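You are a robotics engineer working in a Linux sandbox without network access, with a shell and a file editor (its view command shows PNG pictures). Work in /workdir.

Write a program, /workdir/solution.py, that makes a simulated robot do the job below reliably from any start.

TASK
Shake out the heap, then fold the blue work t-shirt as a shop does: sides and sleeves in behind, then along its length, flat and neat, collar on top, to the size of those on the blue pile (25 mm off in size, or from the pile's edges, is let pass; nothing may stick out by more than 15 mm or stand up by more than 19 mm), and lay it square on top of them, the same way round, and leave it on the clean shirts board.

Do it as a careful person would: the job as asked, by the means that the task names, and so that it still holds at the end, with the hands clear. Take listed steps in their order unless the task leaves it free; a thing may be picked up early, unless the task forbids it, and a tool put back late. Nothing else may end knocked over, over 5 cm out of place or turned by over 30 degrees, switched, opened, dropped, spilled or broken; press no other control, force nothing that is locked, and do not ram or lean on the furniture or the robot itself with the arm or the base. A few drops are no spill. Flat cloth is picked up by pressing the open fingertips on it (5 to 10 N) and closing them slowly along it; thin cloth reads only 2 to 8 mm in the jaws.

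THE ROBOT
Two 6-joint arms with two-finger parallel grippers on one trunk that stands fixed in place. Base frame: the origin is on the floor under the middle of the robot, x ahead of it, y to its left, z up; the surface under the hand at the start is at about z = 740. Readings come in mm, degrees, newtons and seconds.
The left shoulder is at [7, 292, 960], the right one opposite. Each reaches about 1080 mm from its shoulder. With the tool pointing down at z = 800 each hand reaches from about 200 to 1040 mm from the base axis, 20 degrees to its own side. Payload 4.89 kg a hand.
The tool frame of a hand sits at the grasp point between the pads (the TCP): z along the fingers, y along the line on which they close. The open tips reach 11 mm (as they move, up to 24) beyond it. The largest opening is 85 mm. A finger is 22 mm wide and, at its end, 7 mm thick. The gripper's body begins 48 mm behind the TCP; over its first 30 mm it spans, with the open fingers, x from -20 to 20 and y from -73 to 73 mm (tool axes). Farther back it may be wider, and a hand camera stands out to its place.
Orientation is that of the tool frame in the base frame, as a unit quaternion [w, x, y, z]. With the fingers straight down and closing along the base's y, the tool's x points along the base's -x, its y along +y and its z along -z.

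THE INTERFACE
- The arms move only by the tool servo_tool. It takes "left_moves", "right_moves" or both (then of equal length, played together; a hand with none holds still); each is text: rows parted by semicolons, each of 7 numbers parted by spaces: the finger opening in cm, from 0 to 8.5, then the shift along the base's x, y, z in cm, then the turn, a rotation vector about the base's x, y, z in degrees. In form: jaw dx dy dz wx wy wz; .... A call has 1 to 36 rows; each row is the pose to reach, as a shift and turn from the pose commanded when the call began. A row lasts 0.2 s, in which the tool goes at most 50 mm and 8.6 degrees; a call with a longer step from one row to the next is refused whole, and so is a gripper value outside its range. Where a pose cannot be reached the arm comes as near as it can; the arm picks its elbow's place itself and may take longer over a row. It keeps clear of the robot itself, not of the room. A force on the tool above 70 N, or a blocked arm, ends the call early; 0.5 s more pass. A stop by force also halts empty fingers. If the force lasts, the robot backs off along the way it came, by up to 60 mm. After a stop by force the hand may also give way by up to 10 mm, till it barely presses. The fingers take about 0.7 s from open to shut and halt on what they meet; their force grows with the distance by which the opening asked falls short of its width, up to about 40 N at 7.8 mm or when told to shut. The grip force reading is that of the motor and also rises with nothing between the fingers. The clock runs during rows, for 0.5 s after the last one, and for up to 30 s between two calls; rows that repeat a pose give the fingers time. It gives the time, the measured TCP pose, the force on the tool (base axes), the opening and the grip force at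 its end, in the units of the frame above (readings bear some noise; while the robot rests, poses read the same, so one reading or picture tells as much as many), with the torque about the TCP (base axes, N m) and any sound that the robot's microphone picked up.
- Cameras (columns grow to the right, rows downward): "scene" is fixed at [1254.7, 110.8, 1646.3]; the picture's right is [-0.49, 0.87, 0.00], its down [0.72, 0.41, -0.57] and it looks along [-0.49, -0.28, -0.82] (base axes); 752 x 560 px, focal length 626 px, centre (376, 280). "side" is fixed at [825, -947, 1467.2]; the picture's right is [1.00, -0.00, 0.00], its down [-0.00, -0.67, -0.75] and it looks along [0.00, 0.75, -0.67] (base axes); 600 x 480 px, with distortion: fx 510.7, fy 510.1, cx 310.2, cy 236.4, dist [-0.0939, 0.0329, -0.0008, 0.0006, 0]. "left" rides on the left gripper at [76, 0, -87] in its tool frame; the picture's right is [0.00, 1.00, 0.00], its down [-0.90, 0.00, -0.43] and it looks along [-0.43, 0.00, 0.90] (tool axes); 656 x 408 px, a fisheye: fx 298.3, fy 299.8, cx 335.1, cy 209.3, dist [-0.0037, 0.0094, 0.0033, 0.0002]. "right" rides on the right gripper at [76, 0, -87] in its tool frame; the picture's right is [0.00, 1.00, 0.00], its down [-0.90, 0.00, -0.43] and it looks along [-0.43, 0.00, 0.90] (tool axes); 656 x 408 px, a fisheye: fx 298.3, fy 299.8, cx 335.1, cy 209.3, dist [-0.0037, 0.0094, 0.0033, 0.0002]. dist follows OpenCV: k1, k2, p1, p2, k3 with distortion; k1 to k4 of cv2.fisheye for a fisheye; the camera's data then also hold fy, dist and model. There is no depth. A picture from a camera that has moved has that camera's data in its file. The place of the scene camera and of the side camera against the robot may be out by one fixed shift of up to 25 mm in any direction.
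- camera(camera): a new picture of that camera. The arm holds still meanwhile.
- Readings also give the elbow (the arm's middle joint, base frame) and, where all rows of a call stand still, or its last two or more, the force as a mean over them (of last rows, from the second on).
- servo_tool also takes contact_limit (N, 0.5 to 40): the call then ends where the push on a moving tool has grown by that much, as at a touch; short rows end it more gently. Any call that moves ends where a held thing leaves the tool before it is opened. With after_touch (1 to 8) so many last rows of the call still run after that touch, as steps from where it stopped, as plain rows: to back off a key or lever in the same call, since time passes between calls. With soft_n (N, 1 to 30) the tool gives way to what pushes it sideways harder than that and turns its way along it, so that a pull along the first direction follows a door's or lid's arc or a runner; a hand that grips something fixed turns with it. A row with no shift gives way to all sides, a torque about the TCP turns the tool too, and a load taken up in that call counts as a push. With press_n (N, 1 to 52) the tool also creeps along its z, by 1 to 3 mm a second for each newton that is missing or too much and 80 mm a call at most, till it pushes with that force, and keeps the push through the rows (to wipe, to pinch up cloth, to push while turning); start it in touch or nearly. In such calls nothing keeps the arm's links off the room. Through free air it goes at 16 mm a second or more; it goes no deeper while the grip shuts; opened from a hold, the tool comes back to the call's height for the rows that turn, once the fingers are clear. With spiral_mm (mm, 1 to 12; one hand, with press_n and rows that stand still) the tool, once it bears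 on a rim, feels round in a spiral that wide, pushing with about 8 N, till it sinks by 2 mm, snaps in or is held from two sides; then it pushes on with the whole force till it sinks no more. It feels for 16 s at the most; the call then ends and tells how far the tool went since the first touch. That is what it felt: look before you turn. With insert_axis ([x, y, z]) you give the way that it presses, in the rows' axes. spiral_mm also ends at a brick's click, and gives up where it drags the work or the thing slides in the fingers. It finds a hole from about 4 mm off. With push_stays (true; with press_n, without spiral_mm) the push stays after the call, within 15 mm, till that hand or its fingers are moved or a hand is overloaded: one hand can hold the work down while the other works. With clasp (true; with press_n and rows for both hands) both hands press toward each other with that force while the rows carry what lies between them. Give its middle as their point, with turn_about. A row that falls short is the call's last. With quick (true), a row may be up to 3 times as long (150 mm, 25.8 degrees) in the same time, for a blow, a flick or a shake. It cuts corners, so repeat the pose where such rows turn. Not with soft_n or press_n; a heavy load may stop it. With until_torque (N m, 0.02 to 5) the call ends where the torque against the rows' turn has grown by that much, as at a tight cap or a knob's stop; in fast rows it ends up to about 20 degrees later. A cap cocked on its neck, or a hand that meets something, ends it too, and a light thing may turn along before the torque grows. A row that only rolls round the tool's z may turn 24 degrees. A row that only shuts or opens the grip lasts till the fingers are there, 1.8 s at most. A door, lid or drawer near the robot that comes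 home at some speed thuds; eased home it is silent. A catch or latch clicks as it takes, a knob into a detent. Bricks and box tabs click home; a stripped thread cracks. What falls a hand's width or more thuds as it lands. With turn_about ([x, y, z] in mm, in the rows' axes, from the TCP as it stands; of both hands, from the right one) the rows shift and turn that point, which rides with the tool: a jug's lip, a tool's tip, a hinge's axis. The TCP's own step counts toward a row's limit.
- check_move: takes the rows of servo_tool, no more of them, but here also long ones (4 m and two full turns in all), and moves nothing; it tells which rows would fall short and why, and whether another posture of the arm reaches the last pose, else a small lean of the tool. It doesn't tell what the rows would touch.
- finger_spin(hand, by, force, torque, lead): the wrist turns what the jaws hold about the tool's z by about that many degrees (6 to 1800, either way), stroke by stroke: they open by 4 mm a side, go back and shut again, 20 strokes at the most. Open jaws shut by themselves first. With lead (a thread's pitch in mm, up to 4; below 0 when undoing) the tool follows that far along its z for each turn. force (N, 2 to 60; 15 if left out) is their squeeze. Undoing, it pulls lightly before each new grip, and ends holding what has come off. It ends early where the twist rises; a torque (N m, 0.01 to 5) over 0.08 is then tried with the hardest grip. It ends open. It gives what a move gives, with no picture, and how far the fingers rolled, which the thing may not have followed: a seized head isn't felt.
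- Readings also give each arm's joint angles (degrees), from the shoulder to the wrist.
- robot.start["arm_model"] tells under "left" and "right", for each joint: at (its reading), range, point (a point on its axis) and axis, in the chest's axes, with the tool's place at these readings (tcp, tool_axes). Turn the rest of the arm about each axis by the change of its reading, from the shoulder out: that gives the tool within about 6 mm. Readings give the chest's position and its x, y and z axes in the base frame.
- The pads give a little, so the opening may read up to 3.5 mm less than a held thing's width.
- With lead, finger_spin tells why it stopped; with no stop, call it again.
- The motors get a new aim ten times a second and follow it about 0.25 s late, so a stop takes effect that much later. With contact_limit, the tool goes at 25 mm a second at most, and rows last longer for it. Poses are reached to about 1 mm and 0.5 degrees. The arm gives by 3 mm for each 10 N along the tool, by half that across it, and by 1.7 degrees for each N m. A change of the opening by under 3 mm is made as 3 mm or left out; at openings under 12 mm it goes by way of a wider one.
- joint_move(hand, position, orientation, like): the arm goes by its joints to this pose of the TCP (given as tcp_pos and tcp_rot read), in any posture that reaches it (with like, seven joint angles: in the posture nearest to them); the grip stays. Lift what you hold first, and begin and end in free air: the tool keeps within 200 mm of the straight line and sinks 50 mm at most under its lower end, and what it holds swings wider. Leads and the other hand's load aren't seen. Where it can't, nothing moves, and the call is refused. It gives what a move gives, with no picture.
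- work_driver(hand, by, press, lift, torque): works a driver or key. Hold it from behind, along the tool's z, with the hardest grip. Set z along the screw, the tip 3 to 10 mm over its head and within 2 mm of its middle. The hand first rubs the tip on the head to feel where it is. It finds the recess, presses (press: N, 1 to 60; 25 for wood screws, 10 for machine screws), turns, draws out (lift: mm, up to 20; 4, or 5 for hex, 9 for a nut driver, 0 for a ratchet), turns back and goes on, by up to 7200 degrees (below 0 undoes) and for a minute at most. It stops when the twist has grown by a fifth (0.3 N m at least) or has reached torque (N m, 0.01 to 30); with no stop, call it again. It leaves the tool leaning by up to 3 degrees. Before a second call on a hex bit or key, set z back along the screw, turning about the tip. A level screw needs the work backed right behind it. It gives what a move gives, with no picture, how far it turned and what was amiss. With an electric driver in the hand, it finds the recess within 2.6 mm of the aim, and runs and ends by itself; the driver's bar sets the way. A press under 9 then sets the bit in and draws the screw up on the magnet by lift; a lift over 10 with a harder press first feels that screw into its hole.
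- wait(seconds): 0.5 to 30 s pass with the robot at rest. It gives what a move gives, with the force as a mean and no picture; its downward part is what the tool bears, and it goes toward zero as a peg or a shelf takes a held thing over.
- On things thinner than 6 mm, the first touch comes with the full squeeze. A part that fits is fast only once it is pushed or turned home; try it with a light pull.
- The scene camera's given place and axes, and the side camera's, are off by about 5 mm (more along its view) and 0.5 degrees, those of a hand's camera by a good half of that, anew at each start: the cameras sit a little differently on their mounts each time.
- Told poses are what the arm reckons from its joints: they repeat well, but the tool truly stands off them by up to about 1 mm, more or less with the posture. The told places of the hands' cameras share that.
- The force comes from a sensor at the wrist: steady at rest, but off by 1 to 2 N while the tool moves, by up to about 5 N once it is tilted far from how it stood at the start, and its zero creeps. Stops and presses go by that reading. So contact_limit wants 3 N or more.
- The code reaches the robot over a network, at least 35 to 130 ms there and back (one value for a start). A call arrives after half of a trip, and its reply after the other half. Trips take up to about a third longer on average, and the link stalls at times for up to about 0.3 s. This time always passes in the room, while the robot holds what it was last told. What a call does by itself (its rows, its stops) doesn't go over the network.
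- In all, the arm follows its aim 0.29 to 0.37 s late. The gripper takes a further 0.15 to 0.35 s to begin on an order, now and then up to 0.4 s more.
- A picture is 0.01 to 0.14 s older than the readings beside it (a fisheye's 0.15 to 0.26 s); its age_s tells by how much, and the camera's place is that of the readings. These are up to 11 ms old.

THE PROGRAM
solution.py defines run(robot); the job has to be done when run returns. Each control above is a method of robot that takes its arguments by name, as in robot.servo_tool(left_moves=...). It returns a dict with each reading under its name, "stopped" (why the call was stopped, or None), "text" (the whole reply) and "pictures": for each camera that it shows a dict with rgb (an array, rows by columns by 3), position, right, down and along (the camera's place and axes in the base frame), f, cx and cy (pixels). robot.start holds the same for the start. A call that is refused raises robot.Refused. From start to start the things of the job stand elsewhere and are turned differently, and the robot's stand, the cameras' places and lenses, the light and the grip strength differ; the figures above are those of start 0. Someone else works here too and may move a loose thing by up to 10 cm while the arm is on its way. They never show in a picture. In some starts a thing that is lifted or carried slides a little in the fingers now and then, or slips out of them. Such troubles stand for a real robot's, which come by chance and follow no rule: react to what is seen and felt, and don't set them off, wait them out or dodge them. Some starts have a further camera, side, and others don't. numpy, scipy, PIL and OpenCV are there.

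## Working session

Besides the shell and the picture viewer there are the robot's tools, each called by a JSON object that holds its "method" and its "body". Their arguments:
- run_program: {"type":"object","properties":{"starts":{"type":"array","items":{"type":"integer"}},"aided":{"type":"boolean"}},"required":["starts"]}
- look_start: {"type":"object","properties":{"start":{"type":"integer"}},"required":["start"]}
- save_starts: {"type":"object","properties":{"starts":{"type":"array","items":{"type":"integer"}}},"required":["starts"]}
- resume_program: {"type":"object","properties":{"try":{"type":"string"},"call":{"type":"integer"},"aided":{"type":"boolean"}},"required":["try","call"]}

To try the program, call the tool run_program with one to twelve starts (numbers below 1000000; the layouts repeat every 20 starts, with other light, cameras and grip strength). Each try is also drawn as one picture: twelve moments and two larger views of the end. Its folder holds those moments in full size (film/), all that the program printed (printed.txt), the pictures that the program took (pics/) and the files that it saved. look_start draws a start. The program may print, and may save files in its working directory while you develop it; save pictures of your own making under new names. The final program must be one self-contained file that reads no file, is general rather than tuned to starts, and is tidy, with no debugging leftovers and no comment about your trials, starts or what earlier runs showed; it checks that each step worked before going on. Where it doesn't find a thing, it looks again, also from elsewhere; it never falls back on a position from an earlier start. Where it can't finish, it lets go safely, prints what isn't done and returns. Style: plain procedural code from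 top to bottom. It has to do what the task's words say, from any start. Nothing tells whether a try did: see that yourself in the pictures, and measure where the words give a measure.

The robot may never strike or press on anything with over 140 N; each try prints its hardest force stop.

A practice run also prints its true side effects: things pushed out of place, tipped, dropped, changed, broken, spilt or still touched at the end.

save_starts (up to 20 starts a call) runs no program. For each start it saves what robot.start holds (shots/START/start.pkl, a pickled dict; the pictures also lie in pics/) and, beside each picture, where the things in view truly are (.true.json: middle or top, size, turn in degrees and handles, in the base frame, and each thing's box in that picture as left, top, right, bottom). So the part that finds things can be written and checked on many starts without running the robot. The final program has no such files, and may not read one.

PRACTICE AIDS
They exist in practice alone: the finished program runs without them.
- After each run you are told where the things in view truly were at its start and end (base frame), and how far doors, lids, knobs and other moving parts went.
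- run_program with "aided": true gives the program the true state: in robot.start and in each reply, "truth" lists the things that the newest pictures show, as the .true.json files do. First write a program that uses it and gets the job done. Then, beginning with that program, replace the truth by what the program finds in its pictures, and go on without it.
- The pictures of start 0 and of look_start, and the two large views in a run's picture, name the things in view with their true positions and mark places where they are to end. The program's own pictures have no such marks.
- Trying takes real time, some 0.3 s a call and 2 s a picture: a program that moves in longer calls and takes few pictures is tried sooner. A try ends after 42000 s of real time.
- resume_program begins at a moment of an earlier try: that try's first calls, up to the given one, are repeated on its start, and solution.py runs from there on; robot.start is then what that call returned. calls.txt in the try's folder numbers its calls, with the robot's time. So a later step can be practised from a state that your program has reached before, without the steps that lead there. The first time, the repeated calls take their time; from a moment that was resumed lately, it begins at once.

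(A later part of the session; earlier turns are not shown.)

```bash
cd /workdir; sed -n 820,1200p dev/prog.py
```

```text
                  and collar.middle[1] > S.hem_y + 400)
    shoulder = shoulder_grip(patch, collar, 190) if lengthwise else None
    corner = find_hem_corner(patch, collar) if shoulder and not holds("right") else None
    if corner and front and corner.flaw < 35 and collar.error < 3.2 and area(patch) > 235000:
        half = S.size[1] / 2
        hem = corner.place + (HALF_HEM - half + TAPER / 2) * corner.hem + 18 * corner.side
        return shoulder_grip(patch, collar, half + 8) or shoulder, (hem, azimuth(left_of(corner.hem)))
    S.turns += 1
    if shoulder and holds("right"):
        pinch(left=shoulder)
        if not front or VAR.get("upend"):
            upend()
        lay_down(580)
        let_go(*HANDS)
    elif corner and S.turns < 7:
        hem = np.maximum(corner.seen + 20 * (corner.hem + corner.side), (S.edge + 22, -np.inf))
        pinch(left=shoulder, right=(hem, 90))
        lay_down(np.clip(np.linalg.norm(hem - shoulder[0]) + 14, 585, 630))
        let_go(*HANDS)
    else:
        S.turns = 0
        lay_down(min(shake_out(patch) - 25, 700))
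        let_go("left")
    return None


# ---------------------------------------------------------------- the board

def pile_pose():
    return vec(*S.pile.middle, S.pile.yaw)


def beside_board(hand, pose, ends, back, height, lean):
    """A waypoint with the shut fingers beside a long side of the board, or one of its `ends`,
    `back` short of the middle; `pose` is the pile's place and heading."""
    yaw = pose[2] - 90 * ends
    ahead, out = heading(yaw), SIDE[hand] * left_of(heading(yaw))
    place = pose[:2] + 8 * heading(pose[2]) - back * ahead + (BOARD[ends] / 2 + 27) * out
    return spot(*place, height + 0.08 * lean, yaw - 90 * SIDE[hand], lean * (0.5 * ahead - 0.87 * out) - 12 * out)


def plan_shift(goal, ends):
    """As much of the board's way as one clasp allows: its end, where to clasp, and the leans."""
    now = pile_pose()
    for most in (23, 30):
        for share in (1, 0.85, 0.7, 0.55, 0.4, 0.25):
            poses = np.linspace(now, now + share * (goal - now), 5)
            room = [(beside_board(hand, pose, ends, 0, 0, 0)[0] - S.edge - 28) / heading(pose[2] - 90 * ends)[0]
                    for pose in poses for hand in HANDS]
            back = min(BOARD[1 - ends] / 2 - 45, *room)
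            leans = [[needed_lean(hand, changed(beside_board(hand, pose, ends, back, 40, 0), -16 * SIDE[hand] * Y),
                                  heading(pose[2] - 90 * ends - 60 * SIDE[hand]), most)
                      for pose in poses] for hand in HANDS]
            if back > -100 and None not in leans[0] + leans[1]:
                return poses[-1], back, dict(zip(HANDS, map(max, leans)))
    raise Setback("the board is out of reach")


def clasp(width):
    """Close in on the board with both hands; returns whether they have it between them."""
    for _ in range(3):
        gap = np.linalg.norm((here("left") - here("right"))[:2]) - 22 - width
        send({hand: [(0,) * 7] * int(np.clip(gap / 5 + 4, 8, 24)) for hand in HANDS}, press_n=13, clasp=True)
        gap = np.linalg.norm((here("left") - here("right"))[:2]) - 22 - width
        note("clasp gap", round(gap, 1))  # DBG
        if gap < 9:
            break
    return abs(gap) < 14


def shift_board(goal, ends, gap):
    """Clasp the board between both hands and slide it towards this pose, pile and all. The fingers
    come down with this further gap; returns whether they got past the shirts to the board."""
    goal, back, lean = plan_shift(goal, ends)
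    now = pile_pose()
    note("shift", now.round(), goal.round(), ends, round(back), lean)  # DBG

    def beside(hand, height):
        out = SIDE[hand] * left_of(heading(now[2] - 90 * ends))
        return changed(beside_board(hand, now, ends, back, height, lean[hand]), np.r_[gap * out, 0])

    move(70, **{hand: [beside(hand, height) for height in (170, S.top + 24)] for hand in HANDS})
    send({hand: [(0, *(beside(hand, 2.7) - here(hand))[:3] * share, 0, 0, 0) for share in (0.5, 1)]
          for hand in HANDS}, contact_limit=8)
    held = max(here(hand)[2] for hand in HANDS) < 8.5 and clasp(BOARD[ends])
    if held:
        way = np.r_[(goal - now)[:2], 0, 0, 0, (goal - now)[2]]
        count = int(np.clip(np.hypot(np.linalg.norm(way[:2]) / 16, way[5] / 3.5), 8, 30))
        shares = (1 - np.cos(np.linspace(0, np.pi, count + 1)[1:])) / 2
        pivot = np.r_[now[:2] - measured("right")[0][:2], 0]
        send({hand: [(0, *share * way) for share in shares] for hand in HANDS}, turn_about=pivot.tolist())
        S.pile.middle, S.pile.yaw = goal[:2], goal[2]
    out = np.r_[left_of(heading(S.pile.yaw - 90 * ends)), 0]
    move(**{hand: [changed(here(hand), (off + gap) * SIDE[hand] * out + up * Z)
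                   for off, up in ((8, 1), (10, 25), (22, 170))] for hand in HANDS})
    return held


def nudge_board(distance):
    """Push the board from its fold end alone, so that no finger is in the way at the other."""
    ahead = np.r_[heading(S.pile.yaw), 0]
    way = beside_board("right", pile_pose(), 1, 0, 2.7, 0)
    move(70, right=[changed(way, up * Z) for up in (170, S.top + 12)])
    move(20, right=[way, changed(way, 16 * ahead), changed(way, (16 + distance) * ahead)])
    move(right=[changed(way, (distance + 4) * ahead + up * Z) for up in (1, 25, 170)])
    look_at_pile()


def note_outline(level):
    """Look at the shirts on the board, which has not moved: how their outline at this level lies
    against the pile's pose, so that it goes on telling where the board is."""
    box = pile_from_above(over_pile(left=[over_table(400)]), level)
    S.outline = level, np.r_[(box.middle - S.pile.middle) @ axes_of(S.pile.yaw), box.yaw - S.pile.yaw]
    return box


def look_at_pile():
    level, offset = S.outline
    S.pile = pile_from_above(over_pile(left=[over_table(400)]), level)
    S.pile.yaw -= offset[2]
    S.pile.middle -= axes_of(S.pile.yaw) @ offset[:2]


def bring_board(goal, gap, within):
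    """Slide the board until the pile stands at this pose, `within` so many mm and degrees. It is
    clasped by its sides while it points away from the robot, and by its ends while it lies across."""
    change = vec(S.edge + 208, -236, 60)
    across = goal[2] > change[2]
    for _ in range(9):
        miss = pile_pose() - goal
        if np.linalg.norm(miss[:2]) < within[0] and abs(miss[2]) < within[1]:
            return
        ends = S.pile.yaw > change[2] + (-5 if across else 4)
        if not shift_board(goal if ends == across else change, int(ends), gap):
            gap = min(gap + 20, 70)
        look_at_pile()
    raise Setback("the board did not slide into place")


# ---------------------------------------------------------------- folding

def take_fold_line(shoulder, hem):
    """Pinch the near fold line at both ends. At the hem front and back are loose: if the back
    stays on the table, it is pinched again from a wider opening. Returns that opening."""
    grips = {"left": shoulder}
    for opening in (54, 68, 82):
        pinch(**grips, right=(*hem, opening))
        low, grips = here("right"), {}
        move(rest=3, right=[changed(low, 70 * Z)])
        if not lies_under("right", *hem) or opening > 80:
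            return opening
        move(right=[changed(low, 5 * Z)])
        let_go("right")


def fold_sides(shoulder, hem):
    """Hang the shirt from one fold line, lay the far side down and fold back over it."""
    span = np.clip(np.linalg.norm(hem[0] - shoulder[0]) + 3, 620, 632)
    note("g span", round(np.linalg.norm(hem[0] - shoulder[0]) + 3))  # DBG
    taken = {"left": 0, "right": (take_fold_line(shoulder, hem) - PINCH) / 2}
    up, out = heading(LANE_YAW), heading(LANE_YAW - 90)
    collar = vec(S.edge + 172, FOLD_Y) + S.size[0] * up
    hang, lay = {}, {}
    for hand, down, width, spare in (("left", 54, S.size[1], 8), ("right", 54 + span, S.size[1] - TAPER, 0)):
        edge = collar - down * up - width / 2 * out
        points = [(far, height + spare - taken[hand], 0) for far, height in (
            (2 * width - 430, 300), (2 * width - 500, 530), (2 * width - 500, 504),
            (width + 33, width - 17), (width - 60, width - 60))]
        points += [(32 + taken[hand], 36, 35), (14 + taken[hand], 16, 45)]
        ways = [spot(*edge + far * out, height, LANE_YAW - 90 - 90 * SIDE[hand], lean * out)
                for far, height, lean in points]
        ways[0][1] = (ways[0][1] + here(hand)[1]) / 2
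        hang[hand], lay[hand] = [changed(here(hand), (80 - here(hand)[2]) * Z)] + ways[:2], ways[2:]
    move(48, rest=5, **hang)
    check_hold(*HANDS)
    peek("scene", "side")  # DBG
    move(35, **lay)
    check_hold(*HANDS)
    let_go(*HANDS, opening=24)


def measure_strip():
    """Check the shirt with its sides folded in. Returns the grips for the fold across it and
    the pose that the pile needs to have at its hem."""
    patch, tone = see_shirt(60, left=FOLD_Y + 230, right=FOLD_Y - 160)
    box, motif = box_of(patch, LANE_YAW), print_on(patch, tone)
    axis = -heading(box.yaw)
    middle = box.middle - (box.length / 2 - 6) * axis
    if motif is None or np.linalg.norm(motif - middle - 260 * axis) > 70 or abs(box.yaw - LANE_YAW) > 12:
        raise Setback("the shirt does not lie straight with its front up")
    length, width = S.size - (7, 0)
    points = GRID[patch] - middle
    levels = np.arange(55, SHIRT_LENGTH - 40, 15)
    for _ in range(3):
        side = near_side(axis)
        down, across = points @ axis, points @ side
        slices = [across[np.abs(down - level) < 4] for level in levels]
        if not all(map(len, slices)):
            raise Setback("the shirt has come out short")
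        near, far = vec(*map(np.max, slices)) + CELL / 2, vec(*map(np.min, slices)) - CELL / 2
        drift, offset = np.polyfit(levels, (near + far) / 2, 1)
        axis = unit(axis + drift * side)
    note("strip near", near.round().astype(int).tolist(), "far", far.round().astype(int).tolist(), "length", round(down.max()), "axis", round(azimuth(axis), 1))  # DBG
    if np.abs(near - far - width + TAPER * levels / SHIRT_LENGTH).max() > 26:
        raise Setback("the sides are not folded in evenly")
    centre = middle + offset * side
    chest = centre + 0.58 * length * axis
    pictures = close_views("left", chest - 0.08 * length * axis, azimuth(-axis), 20)
    heights = relief(pictures, chest, azimuth(axis), (0.85 * length, width - 45), np.arange(-6.0, 70, 2))[1]
    note("strip heights", np.percentile(heights, [10, 50, 99]))  # DBG
    if np.ptp(np.percentile(heights, (50, 99))) > 22:
        raise Setback("the sides do not lie flat behind")
    fold, inset = middle + length * axis, VAR.get("inset", 22)
    grips = {"left": fold + (np.interp(length, levels, far) + inset) * side,
             "right": fold + (np.interp(length, levels, near) - 27) * side}
    grips["right"][0] = max(grips["right"][0], S.edge + 26)
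    place = centre + (down.max() + 46 + length / 2) * axis
    return SimpleNamespace(grips=grips, centre=centre + length * axis, axis=axis,
                           pile=vec(min(place[0], S.edge + 115), place[1], azimuth(-axis)))


def fold_onto_pile(strip):
    """Pinch the shirt's edges at the fold and draw it along, so that the hem end rolls under the
    chest. Over the pile it is carried high and laid down, or it would drag the top shirt along."""
    az = azimuth(-strip.axis) - 90
    pinch(left=(strip.grips["left"], az, PINCH, -8), right=(strip.grips["right"], az + 19, PINCH, 20))
    end = S.pile.middle + axes_of(S.pile.yaw) @ (VAR.get("short", 11) - S.size[0] / 2, VAR.get("shift", 2))
    way = np.linalg.norm(end - strip.centre)
    H, (tx, ly, tw, hz) = VAR.get("H", 200), VAR.get("end", (0, 14, 19, 26))
    paths = {hand: [] for hand in HANDS}
    for gone, height, toe, dodge, late in ((10, 40, 1, 3, 0), (90, 115, 1, 22, 0), (250, 120, 0.8, 16, 0),
                                           (way - H, S.top + H, 0.3, 15, 0), (way - 0.47 * H, S.top + 0.5 * H, 0, 14, 0.5),
                                           (way - 45, S.top + 50, 0, 14, 0.8), (way, S.top + 26, 0, 14, 1)):
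        share = gone / way
        angle = share * (S.pile.yaw - 90 - az + VAR.get("steer", -1))
        for hand, twist, lean, dz in (("left", 0, -8 * toe * heading(az), 0),
                                      ("right", 19 + late * (tw - 19), (10 * toe + late * tx) * heading(az)
                                       - (dodge + late * (ly - 14)) * strip.axis, late * (hz - 26))):
            arm = axes_of(angle) @ (strip.grips[hand] - strip.centre)
            place = strip.centre + share * (end - strip.centre) + arm
            paths[hand].append(spot(*place, height + dz, az + twist + angle, lean))
    if VAR.get("stops"):  # DBG
        for n in (4, 1):  # DBG
            move(35, **{hand: path[:n] for hand, path in paths.items()}); peek("scene", "side")  # DBG
            paths = {hand: path[n:] for hand, path in paths.items()}  # DBG
    move(35, **paths)
    check_hold(*HANDS)
    peek("scene", "side")  # DBG
    let_go(*HANDS, opening=30)
    move(60, left=[changed(here("left"), 90 * Z), over_table(400)], right=[changed(here("right"), 90 * Z)])


def pat(place, height):
    """Press the shirt down at this place, gently."""
    move(70, right=[spot(*place, height + up, S.pile.yaw, jaw=VAR.get("patjaw", 24)) for up in (90, 6)])
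    send({"right": [(S.jaw["right"], 0, 0, -down, 0, 0, 0) for down in (25, 50)]}, contact_limit=7)
    if VAR.get("spread"):  # DBG
        work_jaws({"right": np.linspace(S.jaw["right"], S.jaw["right"] + VAR["spread"], 4)[[1, 2, 3, 3, 3]]})  # DBG
    move(right=[changed(here("right"), 70 * Z)])


def stack_relief():
    """The stacked shirt's surface: places along and across the pile, and levels."""
    pile = S.pile
    points, heights = relief(close_views("right", pile.middle, pile.yaw, S.top + 20), pile.middle,
                             pile.yaw, S.size + 80, S.rim + np.arange(0.0, 90, 2))
    note("stack heights", np.percentile(heights, [10, 50, 90, 99, 100]), "rim", S.rim)  # DBG
    peek("scene")  # DBG
    return (points - pile.middle) @ axes_of(pile.yaw), heights


def check_stack():
    """Pat down what stands up, and measure the shirt against the pile under it."""
    pile = S.pile
    places, heights = stack_relief()
    for patjaw, spread in VAR.get("pats", ((24, 0),) * 3):
        if heights.max() - np.median(heights) < VAR.get("flat", 13):
            break
        VAR.update(patjaw=patjaw, spread=spread)  # DBG
        high = places[heights > heights.max() - 3]
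        place = high[np.linalg.norm(high - np.median(high, axis=0), axis=1).argmin()]
        note("pat", place.round(), patjaw, spread)  # DBG
        pat(pile.middle + axes_of(pile.yaw) @ np.clip(place, 30 - S.size / 2, S.size / 2 - 30), heights.max() + 4)
        places, heights = stack_relief()
    level = np.median(heights)
    stack = note_outline(level - 10)
    own = np.percentile(places[heights > level - 12], (0.3, 99.7), axis=0)
    rim = (rim_of(stack.patch) - pile.middle) @ axes_of(pile.yaw)
    note("own", own.T.round().tolist(), "rim", rim.min(axis=0).round(), rim.max(axis=0).round(), "outline", S.outline[1].round(1))  # DBG
    if level < S.rim + 17 or stack.print is None or (stack.print - pile.middle) @ heading(pile.yaw) > 0:
        raise Setback("the shirt does not lie on the pile with its front up")
    if heights.max() - level > VAR.get("reject", 19):
        raise Setback("the shirt does not lie flat")
    if np.max(np.abs(rim) - S.size / 2) > VAR.get("reject", 26):
        raise Setback("the shirt does not lie square on the pile")


# ---------------------------------------------------------------- the job

def put_down():
    """Lower what the hands still hold onto the table, let go and take them out of the way."""
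    holding = [hand for hand in HANDS if holds(hand)]
    for hand in [hand for hand in HANDS if hand not in holding] + holding[1:]:
        if S.jaw[hand] < 85 or here(hand)[2] < 380:
            let_go(hand, opening=85, back=70)
        way = changed(here(hand), (0, 120 * SIDE[hand], max(200 - here(hand)[2], 0)))
        if holding or here(hand)[2] < 380:
            move(60, **{hand: [way, over_table(60 + 500 * SIDE[hand])]})
    for hand in holding[:1]:
        way = changed(here(hand), max(420 - here(hand)[2], 0) * Z)
        move(60, **{hand: [way] + [spot(S.edge + x, 230, height, -45 * SIDE[hand])
                                   for x, height in ((130, max(way[2], 600)), (250, 330), (220, 120))]})
        let_go(hand, opening=85, back=70)
        move(60, **{hand: [over_table(60 + 300 * SIDE[hand])]})


def fold_lengthwise():
    """Go on until the shirt lies front upward with its sides folded in behind."""
    while S.last["t"] < PATIENCE:
        try:
            grips = spread_further()
            if grips:
                S.turns = 0
                fold_sides(*grips)
                return measure_strip()
        except Setback as setback:
            print(f"Another try: {setback}.")
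            note("SETBACK", setback)  # DBG
            S.setbacks += 1
            put_down()
    raise Setback("the shirt did not come to lie flat with its sides folded in")


def stack_shirt(strip):
    """Fold the shirt onto the pile. If that goes wrong and there is time, take it off again."""
    try:
        fold_onto_pile(strip)
        check_stack()
        return True
    except Setback as setback:
        if S.last["t"] > PATIENCE - 120:
            raise
        print(f"Another try: {setback}.")
        note("SETBACK", setback)  # DBG
    if here("right")[1] < S.pile.middle[1] + 100 and not any(map(holds, HANDS)):
        pinch(right=(S.pile.middle - 60 * heading(S.pile.yaw), S.pile.yaw - 90, PINCH, 0, S.top + 20))
    put_down()
    note_outline(S.rim)
    return False


def run(robot):
    S.robot, S.last = robot, robot.start
    S.jaw, S.mount = dict.fromkeys(HANDS, 85.0), dict.fromkeys(HANDS, np.zeros(6))
    S.edge, S.turns, S.setbacks = 590.0, 0, 0
    begin(robot)  # DBG
    try:
        measure_pile()
        done = False
        while not done:
            strip = fold_lengthwise()
            VAR['real'] = VAR.get('real', 1e9) + 1800  # DBG
            look_at_pile()
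            home = pile_pose()
            try:
                bring_board(strip.pile, 0, (13, 3))
                nudge_board(24)
                done = stack_shirt(strip)
            finally:
                if any(map(holds, HANDS)):
                    put_down()
                bring_board(home, 12, (18, 6))
        print("The shirt lies folded on the pile.")
    except Setback as setback:
        print(f"Not done: {setback}.")
        note("NOT DONE", setback)  # DBG
        put_down()
```

```bash
cd /workdir; cat dev/dbg.py; cat sim/go.py; cat dev/lg.sh; cat dev/story.py
```

```text
# ---- development helpers
import time, traceback, os
IDS={0: (556, 70, 587), 1: (554, 85, 508), 2: (601, 135, 620), 3: (548, 121, 538), 4: (550, 106, 518), 5: (589, 113, 600), 6: (553, 97, 572), 7: (550, 106, 518), 8: (538, 156, 585), 9: (650, 181, 572), 10: (592, 139, 568), 11: (549, 111, 548), 12: (605, 155, 549), 13: (556, 73, 569), 14: (549, 115, 664), 15: (541, 148, 538), 16: (540, 153, 517), 17: (557, 63, 504), 18: (576, 174, 699), 19: (554, 86, 647)}
VAR={}; D=SimpleNamespace(n=0,im=None,k=0,file=None,limit=1e9,tr=None)
class Enough(BaseException): pass
def begin(robot):
    D.t0=time.time(); D.file=open('log.txt','w'); D.cpu=time.process_time()
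    name=os.path.basename(os.getcwd()); D.start=int(name.split('start')[1]) if 'start' in name else 0
    VAR.update(variant(D.start)); note(name,VAR,time.strftime('%H:%M:%S'))
def note(*a): print('     ',*a,file=D.file,flush=True)
def log(tag='',cam=None):
    import inspect
    D.n+=1; r={**S.last,**(cam or {})}; who='>'.join(f.function for f in inspect.stack(0)[2:5][::-1] if f.function not in('run','work','<listcomp>','<module>','send'))
    extra=[l for l in r['text'].split('\n') if not l.startswith(('t:','left_','right_','chest','left joints','right joints','truth'))] if 'photo' not in str(tag) else []
    if cam: print(f"{D.n:3d} {tag}",file=D.file,flush=True)
    else: print(f"{D.n:3d} [{time.time()-D.t0:5.0f}s t={r['t']:.1f}] {who} {tag or ''}", *(f"{h[0]}:{np.round(here(h)[:6]).astype(int).tolist()} F{np.round(r[h+'_wrist_force'],1).tolist()} w{r[h+'_width']} g{r[h+'_finger_force']:.0f}".replace(', ',',') for h in HANDS),*extra,file=D.file,flush=True)
    t=r.get('truth') or []; t=t['things'] if isinstance(t,dict) else t
    for x in t:
        if 'own_corners' in x and 'photo' in str(tag): note('   T',str(np.array(x['own_corners']+[x['neck']]).astype(int).tolist()).replace(', ',','),x['lies_open'],x['top_z'],np.array(x['centre']).astype(int).tolist(),np.array(x.get('corners',[0])).astype(int).tolist())
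    pl=[(x.get('centre') or x.get('top'))+[x['yaw']] for x in t if 'own_corners' not in x and 'yaw' in x]
    if pl and 'photo' in str(tag) and pl!=getattr(D,'pl',0): D.pl=pl; note('   P',str(np.array(pl).round().astype(int).tolist()).replace(', ',','))
    if r['t']>VAR.get('limit',1e9) or time.time()-D.t0>VAR.get('real',1e9): raise Enough()
def peek(*cams):
    for c in cams:
        if c in S.robot.start['pictures'] or c!='side':
            try: log('photo '+c,S.robot.camera(camera=c))
            except S.robot.Refused: pass
def show(tone,patch):
    D.k+=1; D.name=f'map{D.k:02d}_{D.n:03d}.png'; D.im=np.ascontiguousarray(np.clip(tone[...,::-1]*160,0,255).astype(np.uint8))
    cv2.drawContours(D.im,cv2.findContours(np.uint8(patch),cv2.RETR_EXTERNAL,cv2.CHAIN_APPROX_NONE)[0],-1,(0,255,255),1); mark()
def glance(tone,found):
    D.k+=1; im=np.ascontiguousarray(np.clip(tone[...,::-1]**.6*220,0,255).astype(np.uint8))
    for f in found: cv2.drawContours(im,cv2.findContours(np.uint8(f),cv2.RETR_EXTERNAL,cv2.CHAIN_APPROX_NONE)[0],-1,(0,255,255),1)
    D.side=im[::-1,::-1]; cv2.imwrite(f'tip{D.k:02d}_{D.n:03d}.png',D.side)
def chart(H):
    D.k+=1; m=np.nanmedian(H); im=cv2.applyColorMap(np.uint8(np.clip((np.nan_to_num(H)-m+20)/45,0,1)*255),cv2.COLORMAP_TURBO); im[np.isnan(H)]=0
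    cv2.imwrite(f'high{D.k:02d}_{D.n:03d}.png',im[::-1,::-1])
def mark(*pts,size=3):
    if D.im is None: return
    for p in pts: cv2.circle(D.im,tuple(int(round(v)) for v in ((p-CORNER)/CELL)[::-1]),size,(0,0,255),-1)
    cv2.imwrite(D.name,D.im[::-1,::-1])
def study(p,hand):
    if not VAR.get('study',1): return
    o=OTHER[hand]; move(75,**{o:[over_table(450*SIDE[o])],hand:[changed(here(hand),(0,0,max(0,200-here(hand)[2])))]}); peek('scene','side')
    for dx,dy in ((-70,0),(50,0),(-10,120),(-10,-120))[:VAR.get('views',4)]:
        move(75,rest=2,**{hand:[spot(min(p[0]+dx,900),p[1]+dy-40*SIDE[hand]*0,250,-90*SIDE[hand],jaw=85)]}); peek(hand)
def extra():
    if not VAR.get('pat'): return
    a=heading(S.pile.yaw); o=left_of(a)
    for u,v in ((-130,118),(-130,-118),(0,-118),(0,118)):
        p=S.pile.middle+u*a+v*o
        move(70,right=[spot(*p,S.top+up,S.pile.yaw-90,jaw=60) for up in (75,35)])
        send({'right':[(60,0,0,-d,0,0,0) for d in (20,42)]},contact_limit=6); move(right=[changed(here('right'),60*Z)]); peek('right')
    study(S.pile.middle,'right')
def variant(k): return {}
work=run
def run(robot):
    try: work(robot)
    except Enough: note('time limit')
    except Exception: note(traceback.format_exc()); print(traceback.format_exc()[-300:])
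    note('end',time.strftime('%H:%M:%S'),'cpu',round(time.process_time()-D.cpu,1))
"""go.py layout cfg from VAR: dry run of the development build; from = heapN | flat | back | strip"""
import sys; sys.path.insert(0,'/workdir/sim'); from fin import *; from cfg import CFG; import glob
k=int(sys.argv[1]); cfg=CFG.get(sys.argv[2],{}); frm=sys.argv[3]; var=eval(sys.argv[4]) if len(sys.argv)>4 else {}
tag=os.environ.get('TAG','p'); d=f'/tmp/w/{tag}_start{k}'; os.system(f'rm -rf {d}'); os.makedirs(d); os.chdir(d); t0=time.time()
W=World(k,**cfg); W.ims=[]
if frm.startswith('heap'): W.c.x[:]=np.load(f'/workdir/sim/heap1_{frm[4:]}.npy')
else: W.c.flat((850,640),-90,face=-1 if frm=='back' else 1)
G={}; exec(open('/workdir/dev/prog.py').read()+open('/workdir/dev/dbg.py').read(),G); S=G['S']
G['variant']=lambda k:{'limit':400,**var}
def peek(*c):
    if 'scene' in c:
        G['D'].k+=1; cv2.imwrite(f"map{G['D'].k:02d}_{G['D'].n:03d}.png",np.hstack([i[:308,108:412] for i in W.shots(kinds='fs')]))
G['peek']=peek
def relief(pictures,middle,yaw,size,levels):
    l,H,im=heights(W,middle,yaw,740,(int(size[0]/2),int(size[1]/2))); a=np.radians(yaw)
    i,j=np.mgrid[:H.shape[0],:H.shape[1]]; u,v=size[0]/2-2*i,size[1]/2-2*j
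    P=middle+u[...,None]*np.array([np.cos(a),np.sin(a)])+v[...,None]*np.array([-np.sin(a),np.cos(a)])
    b=np.radians(W.board[2]); q=(P-W.board[:2])@np.array([[np.cos(b),-np.sin(b)],[np.sin(b),np.cos(b)]])
    H=np.where(np.isnan(H),np.where((abs(q)<(195,150)).all(-1),48.,0),H); G['chart'](H)
    return P.reshape(-1,2),H.ravel()
G['relief']=relief
mp=G['measure_pile']
def mp2(p):
    mp(p); S.top=48.; S.rim=41.
    if not frm.startswith('heap'): W.c.flat((850,S.hem_y+670),-90,face=-1 if frm=='back' else 1); W.still=0; W.wait(.5)
G['measure_pile']=mp2
nb=G['nudge_board']
def nb2(d):
    a=np.radians(W.board[2]); W.board[0]+=d*np.cos(a); W.board[1]+=d*np.sin(a); nb(d)
G['nudge_board']=nb2
tf=G['take_fold_line']
def tf2(s,h):
    pn=G['pinch']; n=[var.get('miss',0)]
    def p2(**g):
        W.catch=1 if n[0]>0 else 9; n[0]-=1; pn(**g); W.catch=9
    G['pinch']=p2
    try: return tf(s,h)
    finally: G['pinch']=pn
G['take_fold_line']=tf2
G['run'](W)
P=W.c.x[:,:3].astype(float); a=np.radians(W.board[2]); l=(P[:,:2]-W.board[:2])@np.array([[np.cos(a),-np.sin(a)],[np.sin(a),np.cos(a)]])+(8,0)
print('t',round(W.t),'board',np.round(W.board),'along',l[:,0].min().round(),l[:,0].max().round(),'across',l[:,1].min().round(),l[:,1].max().round(),'top',P[:,2].max().round(),'real',round(time.time()-t0))
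mont(sorted(glob.glob('map*.png'))[3:],f'/workdir/v/{tag}.png',5,400)
#!/bin/sh
# lg.sh log [from] [to]: short form of a log
grep -v -e ' photo ' -e ' T \[\[' -e close_views $1 | sed -e "s/{'quick': True}//" -e 's/\[ *[0-9]*s t=/[/' -e 's/ F\[[^]]*\]//g' -e 's/ g[0-9]*//g' | cut -c1-${W:-170} | sed -n "${2:-1},${3:-400}p"
"""story.py log: the mid-air grasps and lays, with the corners' places relative to the gripped end"""
import sys,re,json,numpy as np
for f in sys.argv[1:]:
    print('==',f); T=None; last=''
    for l in open(f):
        if ' T [[' in l: T=np.array(json.loads(l.split('T ')[1].split(' ')[0])); 
        m=re.search(r'end \[\s*(\S+)\s+(\S+)\s+(\S+)\s*\]',l)
        if m:
            e=np.array([float(v) for v in m.groups()]); print('   end',e.astype(int),' '.join(f"{n}{(p-e).astype(int).tolist()}".replace(' ','') for n,p in zip(('h1','h2','s1','s2','neck'),T)))
        elif 'take_lowest>work_jaws' in l or 'grab_heap>work_jaws' in l: print('     ',re.findall(r't=\S+',l)[0],'grab' if 'grab' in l else '',re.findall(r' w[\d.]+ g\d+',l))
        elif 'length ' in l and 'strip' not in l or 'SETBACK' in l: print(l.rstrip())
        elif 'collar [' in l: print(l.rstrip(),' '.join(f"{n}{p.tolist()}".replace(' ','') for n,p in zip(('h1','h2','s1','s2','neck'),T)))
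        elif 'lay_down>shake' in l: print('     ',re.findall(r't=\S+ \S+',l)[0],re.findall(r'F\S+ w\S+',l))
```

```bash
cd /workdir; cat sim/world.py; cat sim/fin.py; cat sim/cfg.py
```

```text
"""stand-in robot with my cloth model and a plain renderer"""
import sys; sys.path[:0]=['/workdir/sim','/workdir/dev']
from cloth import *; from mock import *; from geo import project
import json
TEX=np.zeros((700,800),np.uint8); cv2.putText(TEX,'CHAIR REPAIRS',(310,305),0,.8,255,3); cv2.polylines(TEX,[np.array([[425,150],[420,215],[375,215],[400,215],[400,255],[370,268],[400,255],[430,268]])],0,255,9)
RIB=np.zeros((700,800),np.uint8); cv2.ellipse(RIB,(400,0),(78,72),0,0,180,255,3); cv2.ellipse(RIB,(400,0),(98,92),0,0,180,255,2)
SEAM=np.zeros((700,800),np.uint8)
for g in(1,-1): cv2.line(SEAM,(400+g*208,65),(400+g*237,272),255,2)
def rays(p):
    h,w=p['rgb'].shape[:2]; u,v=np.meshgrid((np.arange(w)-p['cx'])/p['f'],(np.arange(h)-p['cy'])/p.get('fy',p['f']))
    if p.get('model')=='fisheye':
        r=np.hypot(u,v)+1e-9; t=r.copy(); k=p['dist']
        for _ in range(4): q=t*t; t=r/(1+q*(k[0]+q*(k[1]+q*(k[2]+q*k[3]))))
        u,v,z=u/r*np.sin(t),v/r*np.sin(t),np.cos(t)
    else: z=np.ones_like(u)
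    d=u[...,None]*p['right']+v[...,None]*p['down']+z[...,None]*p['along']; return d/np.linalg.norm(d,axis=2,keepdims=True)
def view(eye,at,w=480,h=400,f=520,up=(0,0,1)):
    a=np.subtract(at,eye)*1.; a/=np.linalg.norm(a); r=np.cross(a,up); r/=np.linalg.norm(r)
    return dict(rgb=np.zeros((h,w,3)),position=np.array(eye,float),along=a,right=r,down=np.cross(a,r),f=f,cx=w/2,cy=h/2)
PILE=np.array([(-186,-143),(153,-143),(186,-78),(173,0),(186,78),(153,143),(-186,143)],np.float32)
class World(Mock):
    def __init__(s,k,**kw):
        s.c=Cloth(**kw); s.c.flat((900,0),90); s.grip={h:[] for h in SIDE}; s.F={h:np.zeros(3) for h in SIDE}; s.film=[]; s.every=0; s.still=0; s.all_layers=True
        th=[t for f in('scene','side') for t in(json.load(open(f'/workdir/shots/{k}/pics/000_{f}.true.json'))['things'] if f in pickle.load(open(f'/workdir/shots/{k}/start.pkl','rb'))['pictures'] else [])]
        b=[t for t in th if 'board' in t['name']][0]; s.board=[*b['top'][:2],(b['yaw']+180)%180-90]
        super().__init__(k); s.q={h:s.p[h].copy() for h in SIDE}; s.Q=copy.deepcopy(s.R); s.ww=dict(s.w); s.hist=[]; s.tf=0
    def truth(s):
        c=s.c; P=c.x[:,:3]
        return [dict(name='blue work t-shirt',centre=P.mean(0).tolist(),top_z=int(P[:,2].max()),lies_open=0,neck=c.at(0,13).tolist(),own_corners=[c.at(*p).tolist() for p in[(237,688),(-237,688),(-347,160),(347,160)]])]
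    def width(s,h): return max(s.ww[h],3.) if s.grip[h] else s.ww[h]
    def reply(s,*a,**k):
        r=super().reply(*a,**k)
        for h in SIDE: r[h+'_wrist_force']=list(s.F[h]); r[h+'_finger_force']=38. if s.w[h]<1 else 0.
        return r
    def take(s,h,press=True):
        P,R,w=s.q[h],s.Q[h],s.ww[h]; out=[]; tip=P+R[:,2]*(24.2-57+np.sqrt(57**2-(w/2-5)**2)); floor=740
        a=np.radians(s.board[2]); d=tip[:2]-s.board[:2]
        if abs(d@(np.cos(a),np.sin(a)))<186 and abs(d@(-np.sin(a),np.cos(a)))<143: floor=788
        if press and tip[2]<floor+32:
            for e in(8,-8):
                for f in(0,.8,-.8):
                    o=tip+R[:,1]*f*w/2+R[:,0]*e; o[2]=floor+45; hits=s.c.ray(o,np.array([0,0,-1.]),0,46)[:getattr(s,'catch',9)]
                    for j,(t,i,b) in enumerate(hits):
                        up=s.c.h*(len(hits)-j-.5); out.append([i,b,None,np.array([e,np.sign(f)*(up+3),20-(w*.36+up if f==0 else 0)]),5000 if f==0 else 60])
        else:
            for e in(8,-8):
                for z in(18,0):
                    hits=s.c.ray(P+R[:,0]*e+R[:,2]*z,R[:,1],-w/2,w/2)
                    for j,(t,i,b) in enumerate(hits): out.append([i,b,None,np.array([e,(j-(len(hits)-1)/2)*s.c.h,z]),5000])
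        for g in out: g[2]=R.T@(np.array(g[1])@s.c.x[s.c.T[g[0]],:3]-P)
        if getattr(s,'tell',0): print('take',h,press,sorted({tuple(np.round(np.array(g[1])@s.c.uv[s.c.T[g[0]]],-1).astype(int).tolist()) for g in out}))
        s.grip[h]=out; s.w0=getattr(s,'w0',{}); s.w0[h]=w
    def step(s,dt,kw):
        c=s.c; n=round(dt/.003); x,y,a=s.board; c.boxes=c.boxes[:2]+[((x,y,729),a,(198,153,20),.5),((x-8*np.cos(np.radians(a)),y-8*np.sin(np.radians(a)),748),a,(190,147,40),c.mu)]
        p0,R0,_=s.prev; rv={h:Rot.from_matrix(s.R[h]@R0[h].T).as_rotvec() for h in SIDE}; F={h:0 for h in SIDE}
        for i0 in range(0,n,5):
            m=min(5,n-i0); u=(i0+m)/n; Gi=[];Gw=[];A=[];B=[];own=[]
            def spots(h):
                f=min(1,s.ww[h]/s.w0[h]); f=np.array([f,f,1-np.sqrt(1-f*f)]); return np.array([s.q[h]+s.Q[h]@(g[2]*f+g[3]*(1-f)) for g in s.grip[h]])
            for h in SIDE:
                if s.w[h]<s.ww[h]-1 and not s.grip[h] and (s.w[h]<12 or kw.get('press_n')) and s.ww[h]>12: s.take(h,bool(kw.get('press_n')))
                if s.w[h]>12 and s.w[h]>s.ww[h] and s.grip[h] and s.ww[h]>8: s.grip[h]=[]; s.still=0
                if s.grip[h]: A+=list(spots(h))
                k=1-np.exp(-m*.003/.09); s.q[h]=s.q[h]+k*(p0[h]+u*(s.p[h]-p0[h])-s.q[h]); aim=cv2.Rodrigues(rv[h]*u)[0]@R0[h]
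                s.Q[h]=cv2.Rodrigues(cv2.Rodrigues(aim@s.Q[h].T)[0]*k)[0]@s.Q[h]; s.ww[h]+=np.clip(s.w[h]-s.ww[h],-(60 if s.grip[h] else 120)*m*.003,120*m*.003)
                if s.grip[h]: B+=list(spots(h)); Gi+=[c.T[g[0]] for g in s.grip[h]]; Gw+=[(*g[1],g[4]/c.m) for g in s.grip[h]]; own+=[h]*len(s.grip[h])
            Gv=(np.array(B)-A)/(m*.003) if A else np.zeros((0,3))
            if abs(Gv).max(initial=0)>1 or np.percentile(abs(c.v),99)>12: s.still=0
            s.still+=m*.003
            if s.still<.4:
                a=(i32(Gi).reshape(-1,3),v4(np.reshape(Gw,(-1,4))),v4(np.reshape(A,(-1,3))),v4(Gv))
                for _ in range(m): f=c.step(*a)
                for h in SIDE: s.F[h]=s.F[h]*.8+.2*f[[o==h for o in own]].sum(0) if own else np.zeros(3)
        if s.every and s.t-s.tf>=s.every-.01: s.tf=s.t; s.film.append((s.t,c.x.copy(),copy.deepcopy(s.q),copy.deepcopy(s.Q),list(s.board)))
    def draw(s,p,frame=None,tint=True):
        c=s.c; _,x,q,Q,board=frame or (0,c.x,s.q,s.Q,s.board); d=rays(p); o=p['position']; H,Wd=d.shape[:2]; im=np.zeros((H,Wd,3),np.float32); im[:]=(190,200,205); zb=np.full((H,Wd),1e5,np.float32)
        def plane(ax,v,col,inside=lambda P:True):
            t=(v-o[ax])/(d[...,ax]+1e-12); m=(t>0)&(t<zb)&inside(o+t[...,None]*d); im[m]=col; zb[m]=t[m]
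        plane(2,0,(32,38,62)); plane(0,1400,(195,210,220)); plane(2,740,(150,155,150),lambda P:(abs(P[...,0]-985)<400)&(abs(P[...,1])<760))
        a=np.radians(board[2]); M=np.array([[np.cos(a),-np.sin(a)],[np.sin(a),np.cos(a)]])
        plane(2,749,(215,170,110),lambda P:(abs((P[...,:2]-board[:2])@M)<(195,150)).all(-1))
        def pile(P):
            l=(P[...,:2]-board[:2])@M+(8,0); v=abs(l[...,1]); return (l[...,0]>-186)&(v<143)&(l[...,0]<np.interp(v,[0,78,143],[173,186,153]))
        for z in(755,766,777): plane(2,z,(25,45,80),pile)
        plane(2,788,(84,116,150),pile)
        uv,ok=project(p,x[:,:3]); P=v4(np.c_[uv,np.where(ok,np.linalg.norm(x[:,:3]-o,axis=1),0)]); N=np.zeros((c.n,3)); tn=np.cross(x[c.T[:,1],:3]-x[c.T[:,0],:3],x[c.T[:,2],:3]-x[c.T[:,0],:3])
        for k in range(3): np.add.at(N,c.T[:,k],tn)
        N/=np.linalg.norm(N,axis=1,keepdims=True)+1e-9; out=aligned((H*Wd,4)); idb=np.full(H*Wd,-1,np.int32); z0=zb.copy()
        raster(P,v4(np.c_[c.uv,abs(N@(.3,.35,.887))]),c.T,len(c.T),zb,out,idb,Wd,H); m=idb>=0; A=out[m]; front=idb[m]%2==0
        col=np.where(front[:,None]|(not tint),(84,116,150),(60,135,130)); ij=(np.clip(A[:,1],0,699).astype(int),np.clip(400-A[:,0],0,799).astype(int))
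        outer=front&(c.layer[idb[m]//2]==0); col[outer&(TEX[ij]>0)]=235; col[(outer&(RIB[ij]>0))|(SEAM[ij]>0)]=(45,75,115); im.reshape(-1,3)[m]=col*(.55+.5*A[:,2:3])*(1 if tint or p['along'][2]<-.3 else .6)
        if tint: u=out[:,:2].reshape(H,Wd,2); im[((cv2.dilate(u,np.ones((2,2)))-cv2.erode(u,np.ones((2,2)))).max(2)>22)&m.reshape(H,Wd)]*=.5
        im=np.clip(im,0,255).astype(np.uint8)
        for h in SIDE:
            for g in(1,-1):
                w=(s.ww[h] if frame is None else 4)/2+4; e,ok=project(p,[q[h]+Q[h]@(0,g*w,20),q[h]+Q[h]@(0,g*(w+8),-48)])
                if ok.all(): cv2.line(im,*[tuple(v) for v in e.astype(int).tolist()],(25,25,25),int(np.clip(12*p['f']/np.linalg.norm(q[h]-o),2,40)))
        return im
    def servo_tool(s,**kw):
        if not kw.get('turn_about'): return super().servo_tool(**kw)
        r=np.array([r.split() for r in kw['left_moves'].split(';')],float); piv=s.p['right']+kw['turn_about']; T={h:s.p[h]+24*s.R[h][:,2] for h in SIDE}; l=T['left']-T['right']; l[2]=0; half=161 if np.linalg.norm(l)<400 else 206; l/=np.linalg.norm(l)
        p0={h:s.p[h]-l*((T[h]-[*s.board[:2],0])@l-SIDE[h]*half) for h in SIDE}; print('clasp gaps',[round(float((s.p[h]-p0[h])@l*SIDE[h]),1) for h in SIDE]); out={}
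        for h in SIDE: out[h+'_moves']='; '.join(' '.join(map(str,(0,*(piv+10*q[1:4]+Rot.from_rotvec(q[4:],degrees=True).apply(p0[h]-piv)-s.p[h])/10,*q[4:]))) for q in r)
        on=np.median(s.c.x[:,2])>775; st=s.step; s.step=lambda *a:None; Mock.servo_tool(s,**out); del s.step; s.q=copy.deepcopy(s.p); s.Q=copy.deepcopy(s.R)
        M=Rot.from_rotvec(r[-1,4:],degrees=True); s.board=[*(piv+10*r[-1,1:4]+M.apply([*s.board[:2],piv[2]]-piv))[:2],s.board[2]+r[-1,6]]
        if on: s.c.x[:,:3]=piv+10*r[-1,1:4]+M.apply(s.c.x[:,:3]-piv)
        return s.reply()
    def camera(s,camera):
        s.n+=1; p=dict(s.start['pictures'][camera])
        if camera in SIDE:
            R=s.Q[camera]; p.update(position=s.q[camera]+R@(76,0,-87),right=R[:,1],down=R@(-.903,0,-.43),along=R@(-.43,0,.903))
        p['rgb']=cv2.GaussianBlur(s.draw(p,tint=False),(0,0),.8); return {k:v for k,v in s.reply(pics={camera:p}).items() if k in('pictures','text','stopped','truth')}
    def shots(s,frame=None,kinds='tf'):
        V={'t':view((850,200,2400),(850,200,740),f=760,w=520,h=340,up=(1,0,0)),'f':view((-1200,200,1500),(650,200,1100),f=760,w=520,h=340),'s':view((750,2300,1250),(750,200,1000),f=1000,w=520,h=340),'p':view((760,-245,2000),(760,-245,788),f=900,w=520,h=340,up=(0,1,0))}
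        return [s.draw(V[k],frame)[:,:,::-1].copy() for k in kinds]
def f_(p): return p['f']
"""harness: h=setup(...); run program parts directly on my cloth model"""
import sys,os,time; sys.path[:0]=['/workdir/sim','/workdir/dev']
from world import *; from mont import mont
def setup(tag,layers=1,bend=.8,pile=(745,-240,4),extra='',var={},k=0,**kw):
    d=f'/tmp/w/{tag}_start{k}'; os.system(f'rm -rf {d}'); os.makedirs(d); os.chdir(d)
    W=World(k,layers=layers,bend=bend,**kw); G={}; exec(open('/workdir/dev/prog.py').read()+open('/workdir/dev/dbg.py').read()+(open('/workdir/'+extra).read() if extra else ''),G)
    G['variant']=lambda k:var; S=G['S']; S.robot,S.last=W,W.start; S.jaw={h:85. for h in SIDE}; G['begin'](W)
    S.edge,S.size,S.rim,S.top,S.collar_y=587.,(372.,286.),39.,48.,-55.; S.clear=-90.; setpile(W,G,pile)
    W.ims=[]; G['peek']=lambda *c:W.ims.append(np.hstack([i[:308,108:412] for i in W.shots(kinds='fs')]))
    G['move'](75,left=[G['over_table'](500)],right=[G['over_table'](100)])
    return W,G,S
def setpile(W,G,pile):
    a=np.radians(pile[2]); W.board=[pile[0]+8*np.cos(a),pile[1]+8*np.sin(a),pile[2]]; G['S'].pile=G['SimpleNamespace'](middle=np.array(pile[:2],float),yaw=pile[2],length=372,width=286)
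def heights(W,middle,yaw,floor,half=(260,200)):
    c=W.c; a=np.radians(yaw); l=(c.x[:,:2]-middle)@np.array([[np.cos(a),-np.sin(a)],[np.sin(a),np.cos(a)]]); w,h=half[1],half[0]
    P=v4(np.c_[(half[1]-l[:,1])/2,(half[0]-l[:,0])/2,2000-c.x[:,2]]); zb=np.full((h,w),1e5,np.float32); out=aligned((h*w,4)); idb=np.full(h*w,-1,np.int32)
    raster(P,v4(c.uv),c.T,len(c.T),zb,out,idb,w,h); H=np.where(zb<1e4,2000-zb-floor,np.nan); m=~np.isnan(H)
    im=cv2.applyColorMap(np.uint8(np.clip(np.nan_to_num(H)/40,0,1)*255),cv2.COLORMAP_JET); im[~m]=255
    return l,H,cv2.resize(im,None,fx=2,fy=2,interpolation=cv2.INTER_NEAREST)
def score(W,S,name=''):
    l,H,im=heights(W,S.pile.middle,S.pile.yaw,788); cv2.rectangle(im,(200-143,260-186),(200+143,260+186),(0,0,0),1)
    rows=[H[(260-a)//2] for a in(140,70,0,-70,-140)]; ed=[(200-2*np.where(~np.isnan(r))[0][[0,-1]]).tolist() if (~np.isnan(r)).any() else None for r in rows]
    print(name,'along',l[:,0].min().round(),l[:,0].max().round(),'across',l[:,1].min().round(),l[:,1].max().round(),ed,'top',round(np.nanmax(H)),'median',round(np.nanmedian(H)),'mean z',W.c.x[:,2].mean().round(1),flush=True)
    a=np.radians(S.pile.yaw); top=W.draw(view((*S.pile.middle,1788),(*S.pile.middle,788),f=1000,w=400,h=520,up=(np.cos(a),np.sin(a),0)))[:,:,::-1]
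    W.ims.append(np.hstack([top,im])); return l,H
def strip(W,name=''):
    c=W.c; mid=np.array([c.at(0,13)[0],c.at(0,13)[1]+330]); l,H,im=heights(W,mid,-90,740,(400,200))
    ed=[(200-2*np.where(~np.isnan(r))[0][[-1,0]]).tolist() for r in[H[(400-343+a)//2] for a in(60,170,280,372,500,660)] if (~np.isnan(r)).any()]
    print(name,'strip',mid.round(),ed,'top',round(np.nanmax(H)),'median',round(np.nanmedian(H)),'mean z',W.c.x[:,2].mean().round(1),'T',np.round(W.truth()[0]['own_corners']).astype(int).tolist(),flush=True)
    under=W.draw(view((*mid,-260),(*mid,740),f=1000,w=800,h=400,up=(-1,0,0)))if 0 else 0
    W.ims.append(np.ascontiguousarray(np.rot90(im,-1)))
def save(W,name,cols=4,w=480): mont(W.ims,f'/workdir/v/{name}.png',cols,w)
CFG={'a':dict(bend=.4,comp=.02,h=3.),'b':dict(bend=.4,comp=.005,h=3.),'c':dict(bend=.3,comp=.03,h=3.,cell=16),'d':dict(bend=.15,comp=.01,h=3.,ks=80.),'e':dict(layers=2,bend=.2,comp=.01,h=3.)}
## shirt geometry (fitted): hem 475, length 650 from collar chord; (lateral,down): neck pt (78,0), shoulder seam (208,65), sleeve tip (372,177), cuff low (288,293), armpit (225,265). truth sleeve corner is 30 mm in from tip.
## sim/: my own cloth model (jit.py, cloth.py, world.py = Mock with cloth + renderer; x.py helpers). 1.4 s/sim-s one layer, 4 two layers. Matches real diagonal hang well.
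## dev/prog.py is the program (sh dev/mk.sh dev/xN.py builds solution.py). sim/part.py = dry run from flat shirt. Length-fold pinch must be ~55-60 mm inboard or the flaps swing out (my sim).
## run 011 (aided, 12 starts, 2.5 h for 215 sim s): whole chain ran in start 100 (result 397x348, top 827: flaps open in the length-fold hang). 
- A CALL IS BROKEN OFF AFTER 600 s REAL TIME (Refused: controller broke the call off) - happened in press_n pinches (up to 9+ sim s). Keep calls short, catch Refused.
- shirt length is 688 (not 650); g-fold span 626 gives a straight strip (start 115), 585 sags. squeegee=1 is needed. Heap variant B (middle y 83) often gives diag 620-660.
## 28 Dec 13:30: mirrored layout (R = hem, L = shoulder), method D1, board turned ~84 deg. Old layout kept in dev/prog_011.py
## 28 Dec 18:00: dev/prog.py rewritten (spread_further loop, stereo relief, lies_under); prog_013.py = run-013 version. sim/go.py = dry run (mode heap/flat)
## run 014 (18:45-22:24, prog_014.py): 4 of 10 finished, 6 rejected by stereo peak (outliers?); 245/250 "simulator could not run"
```

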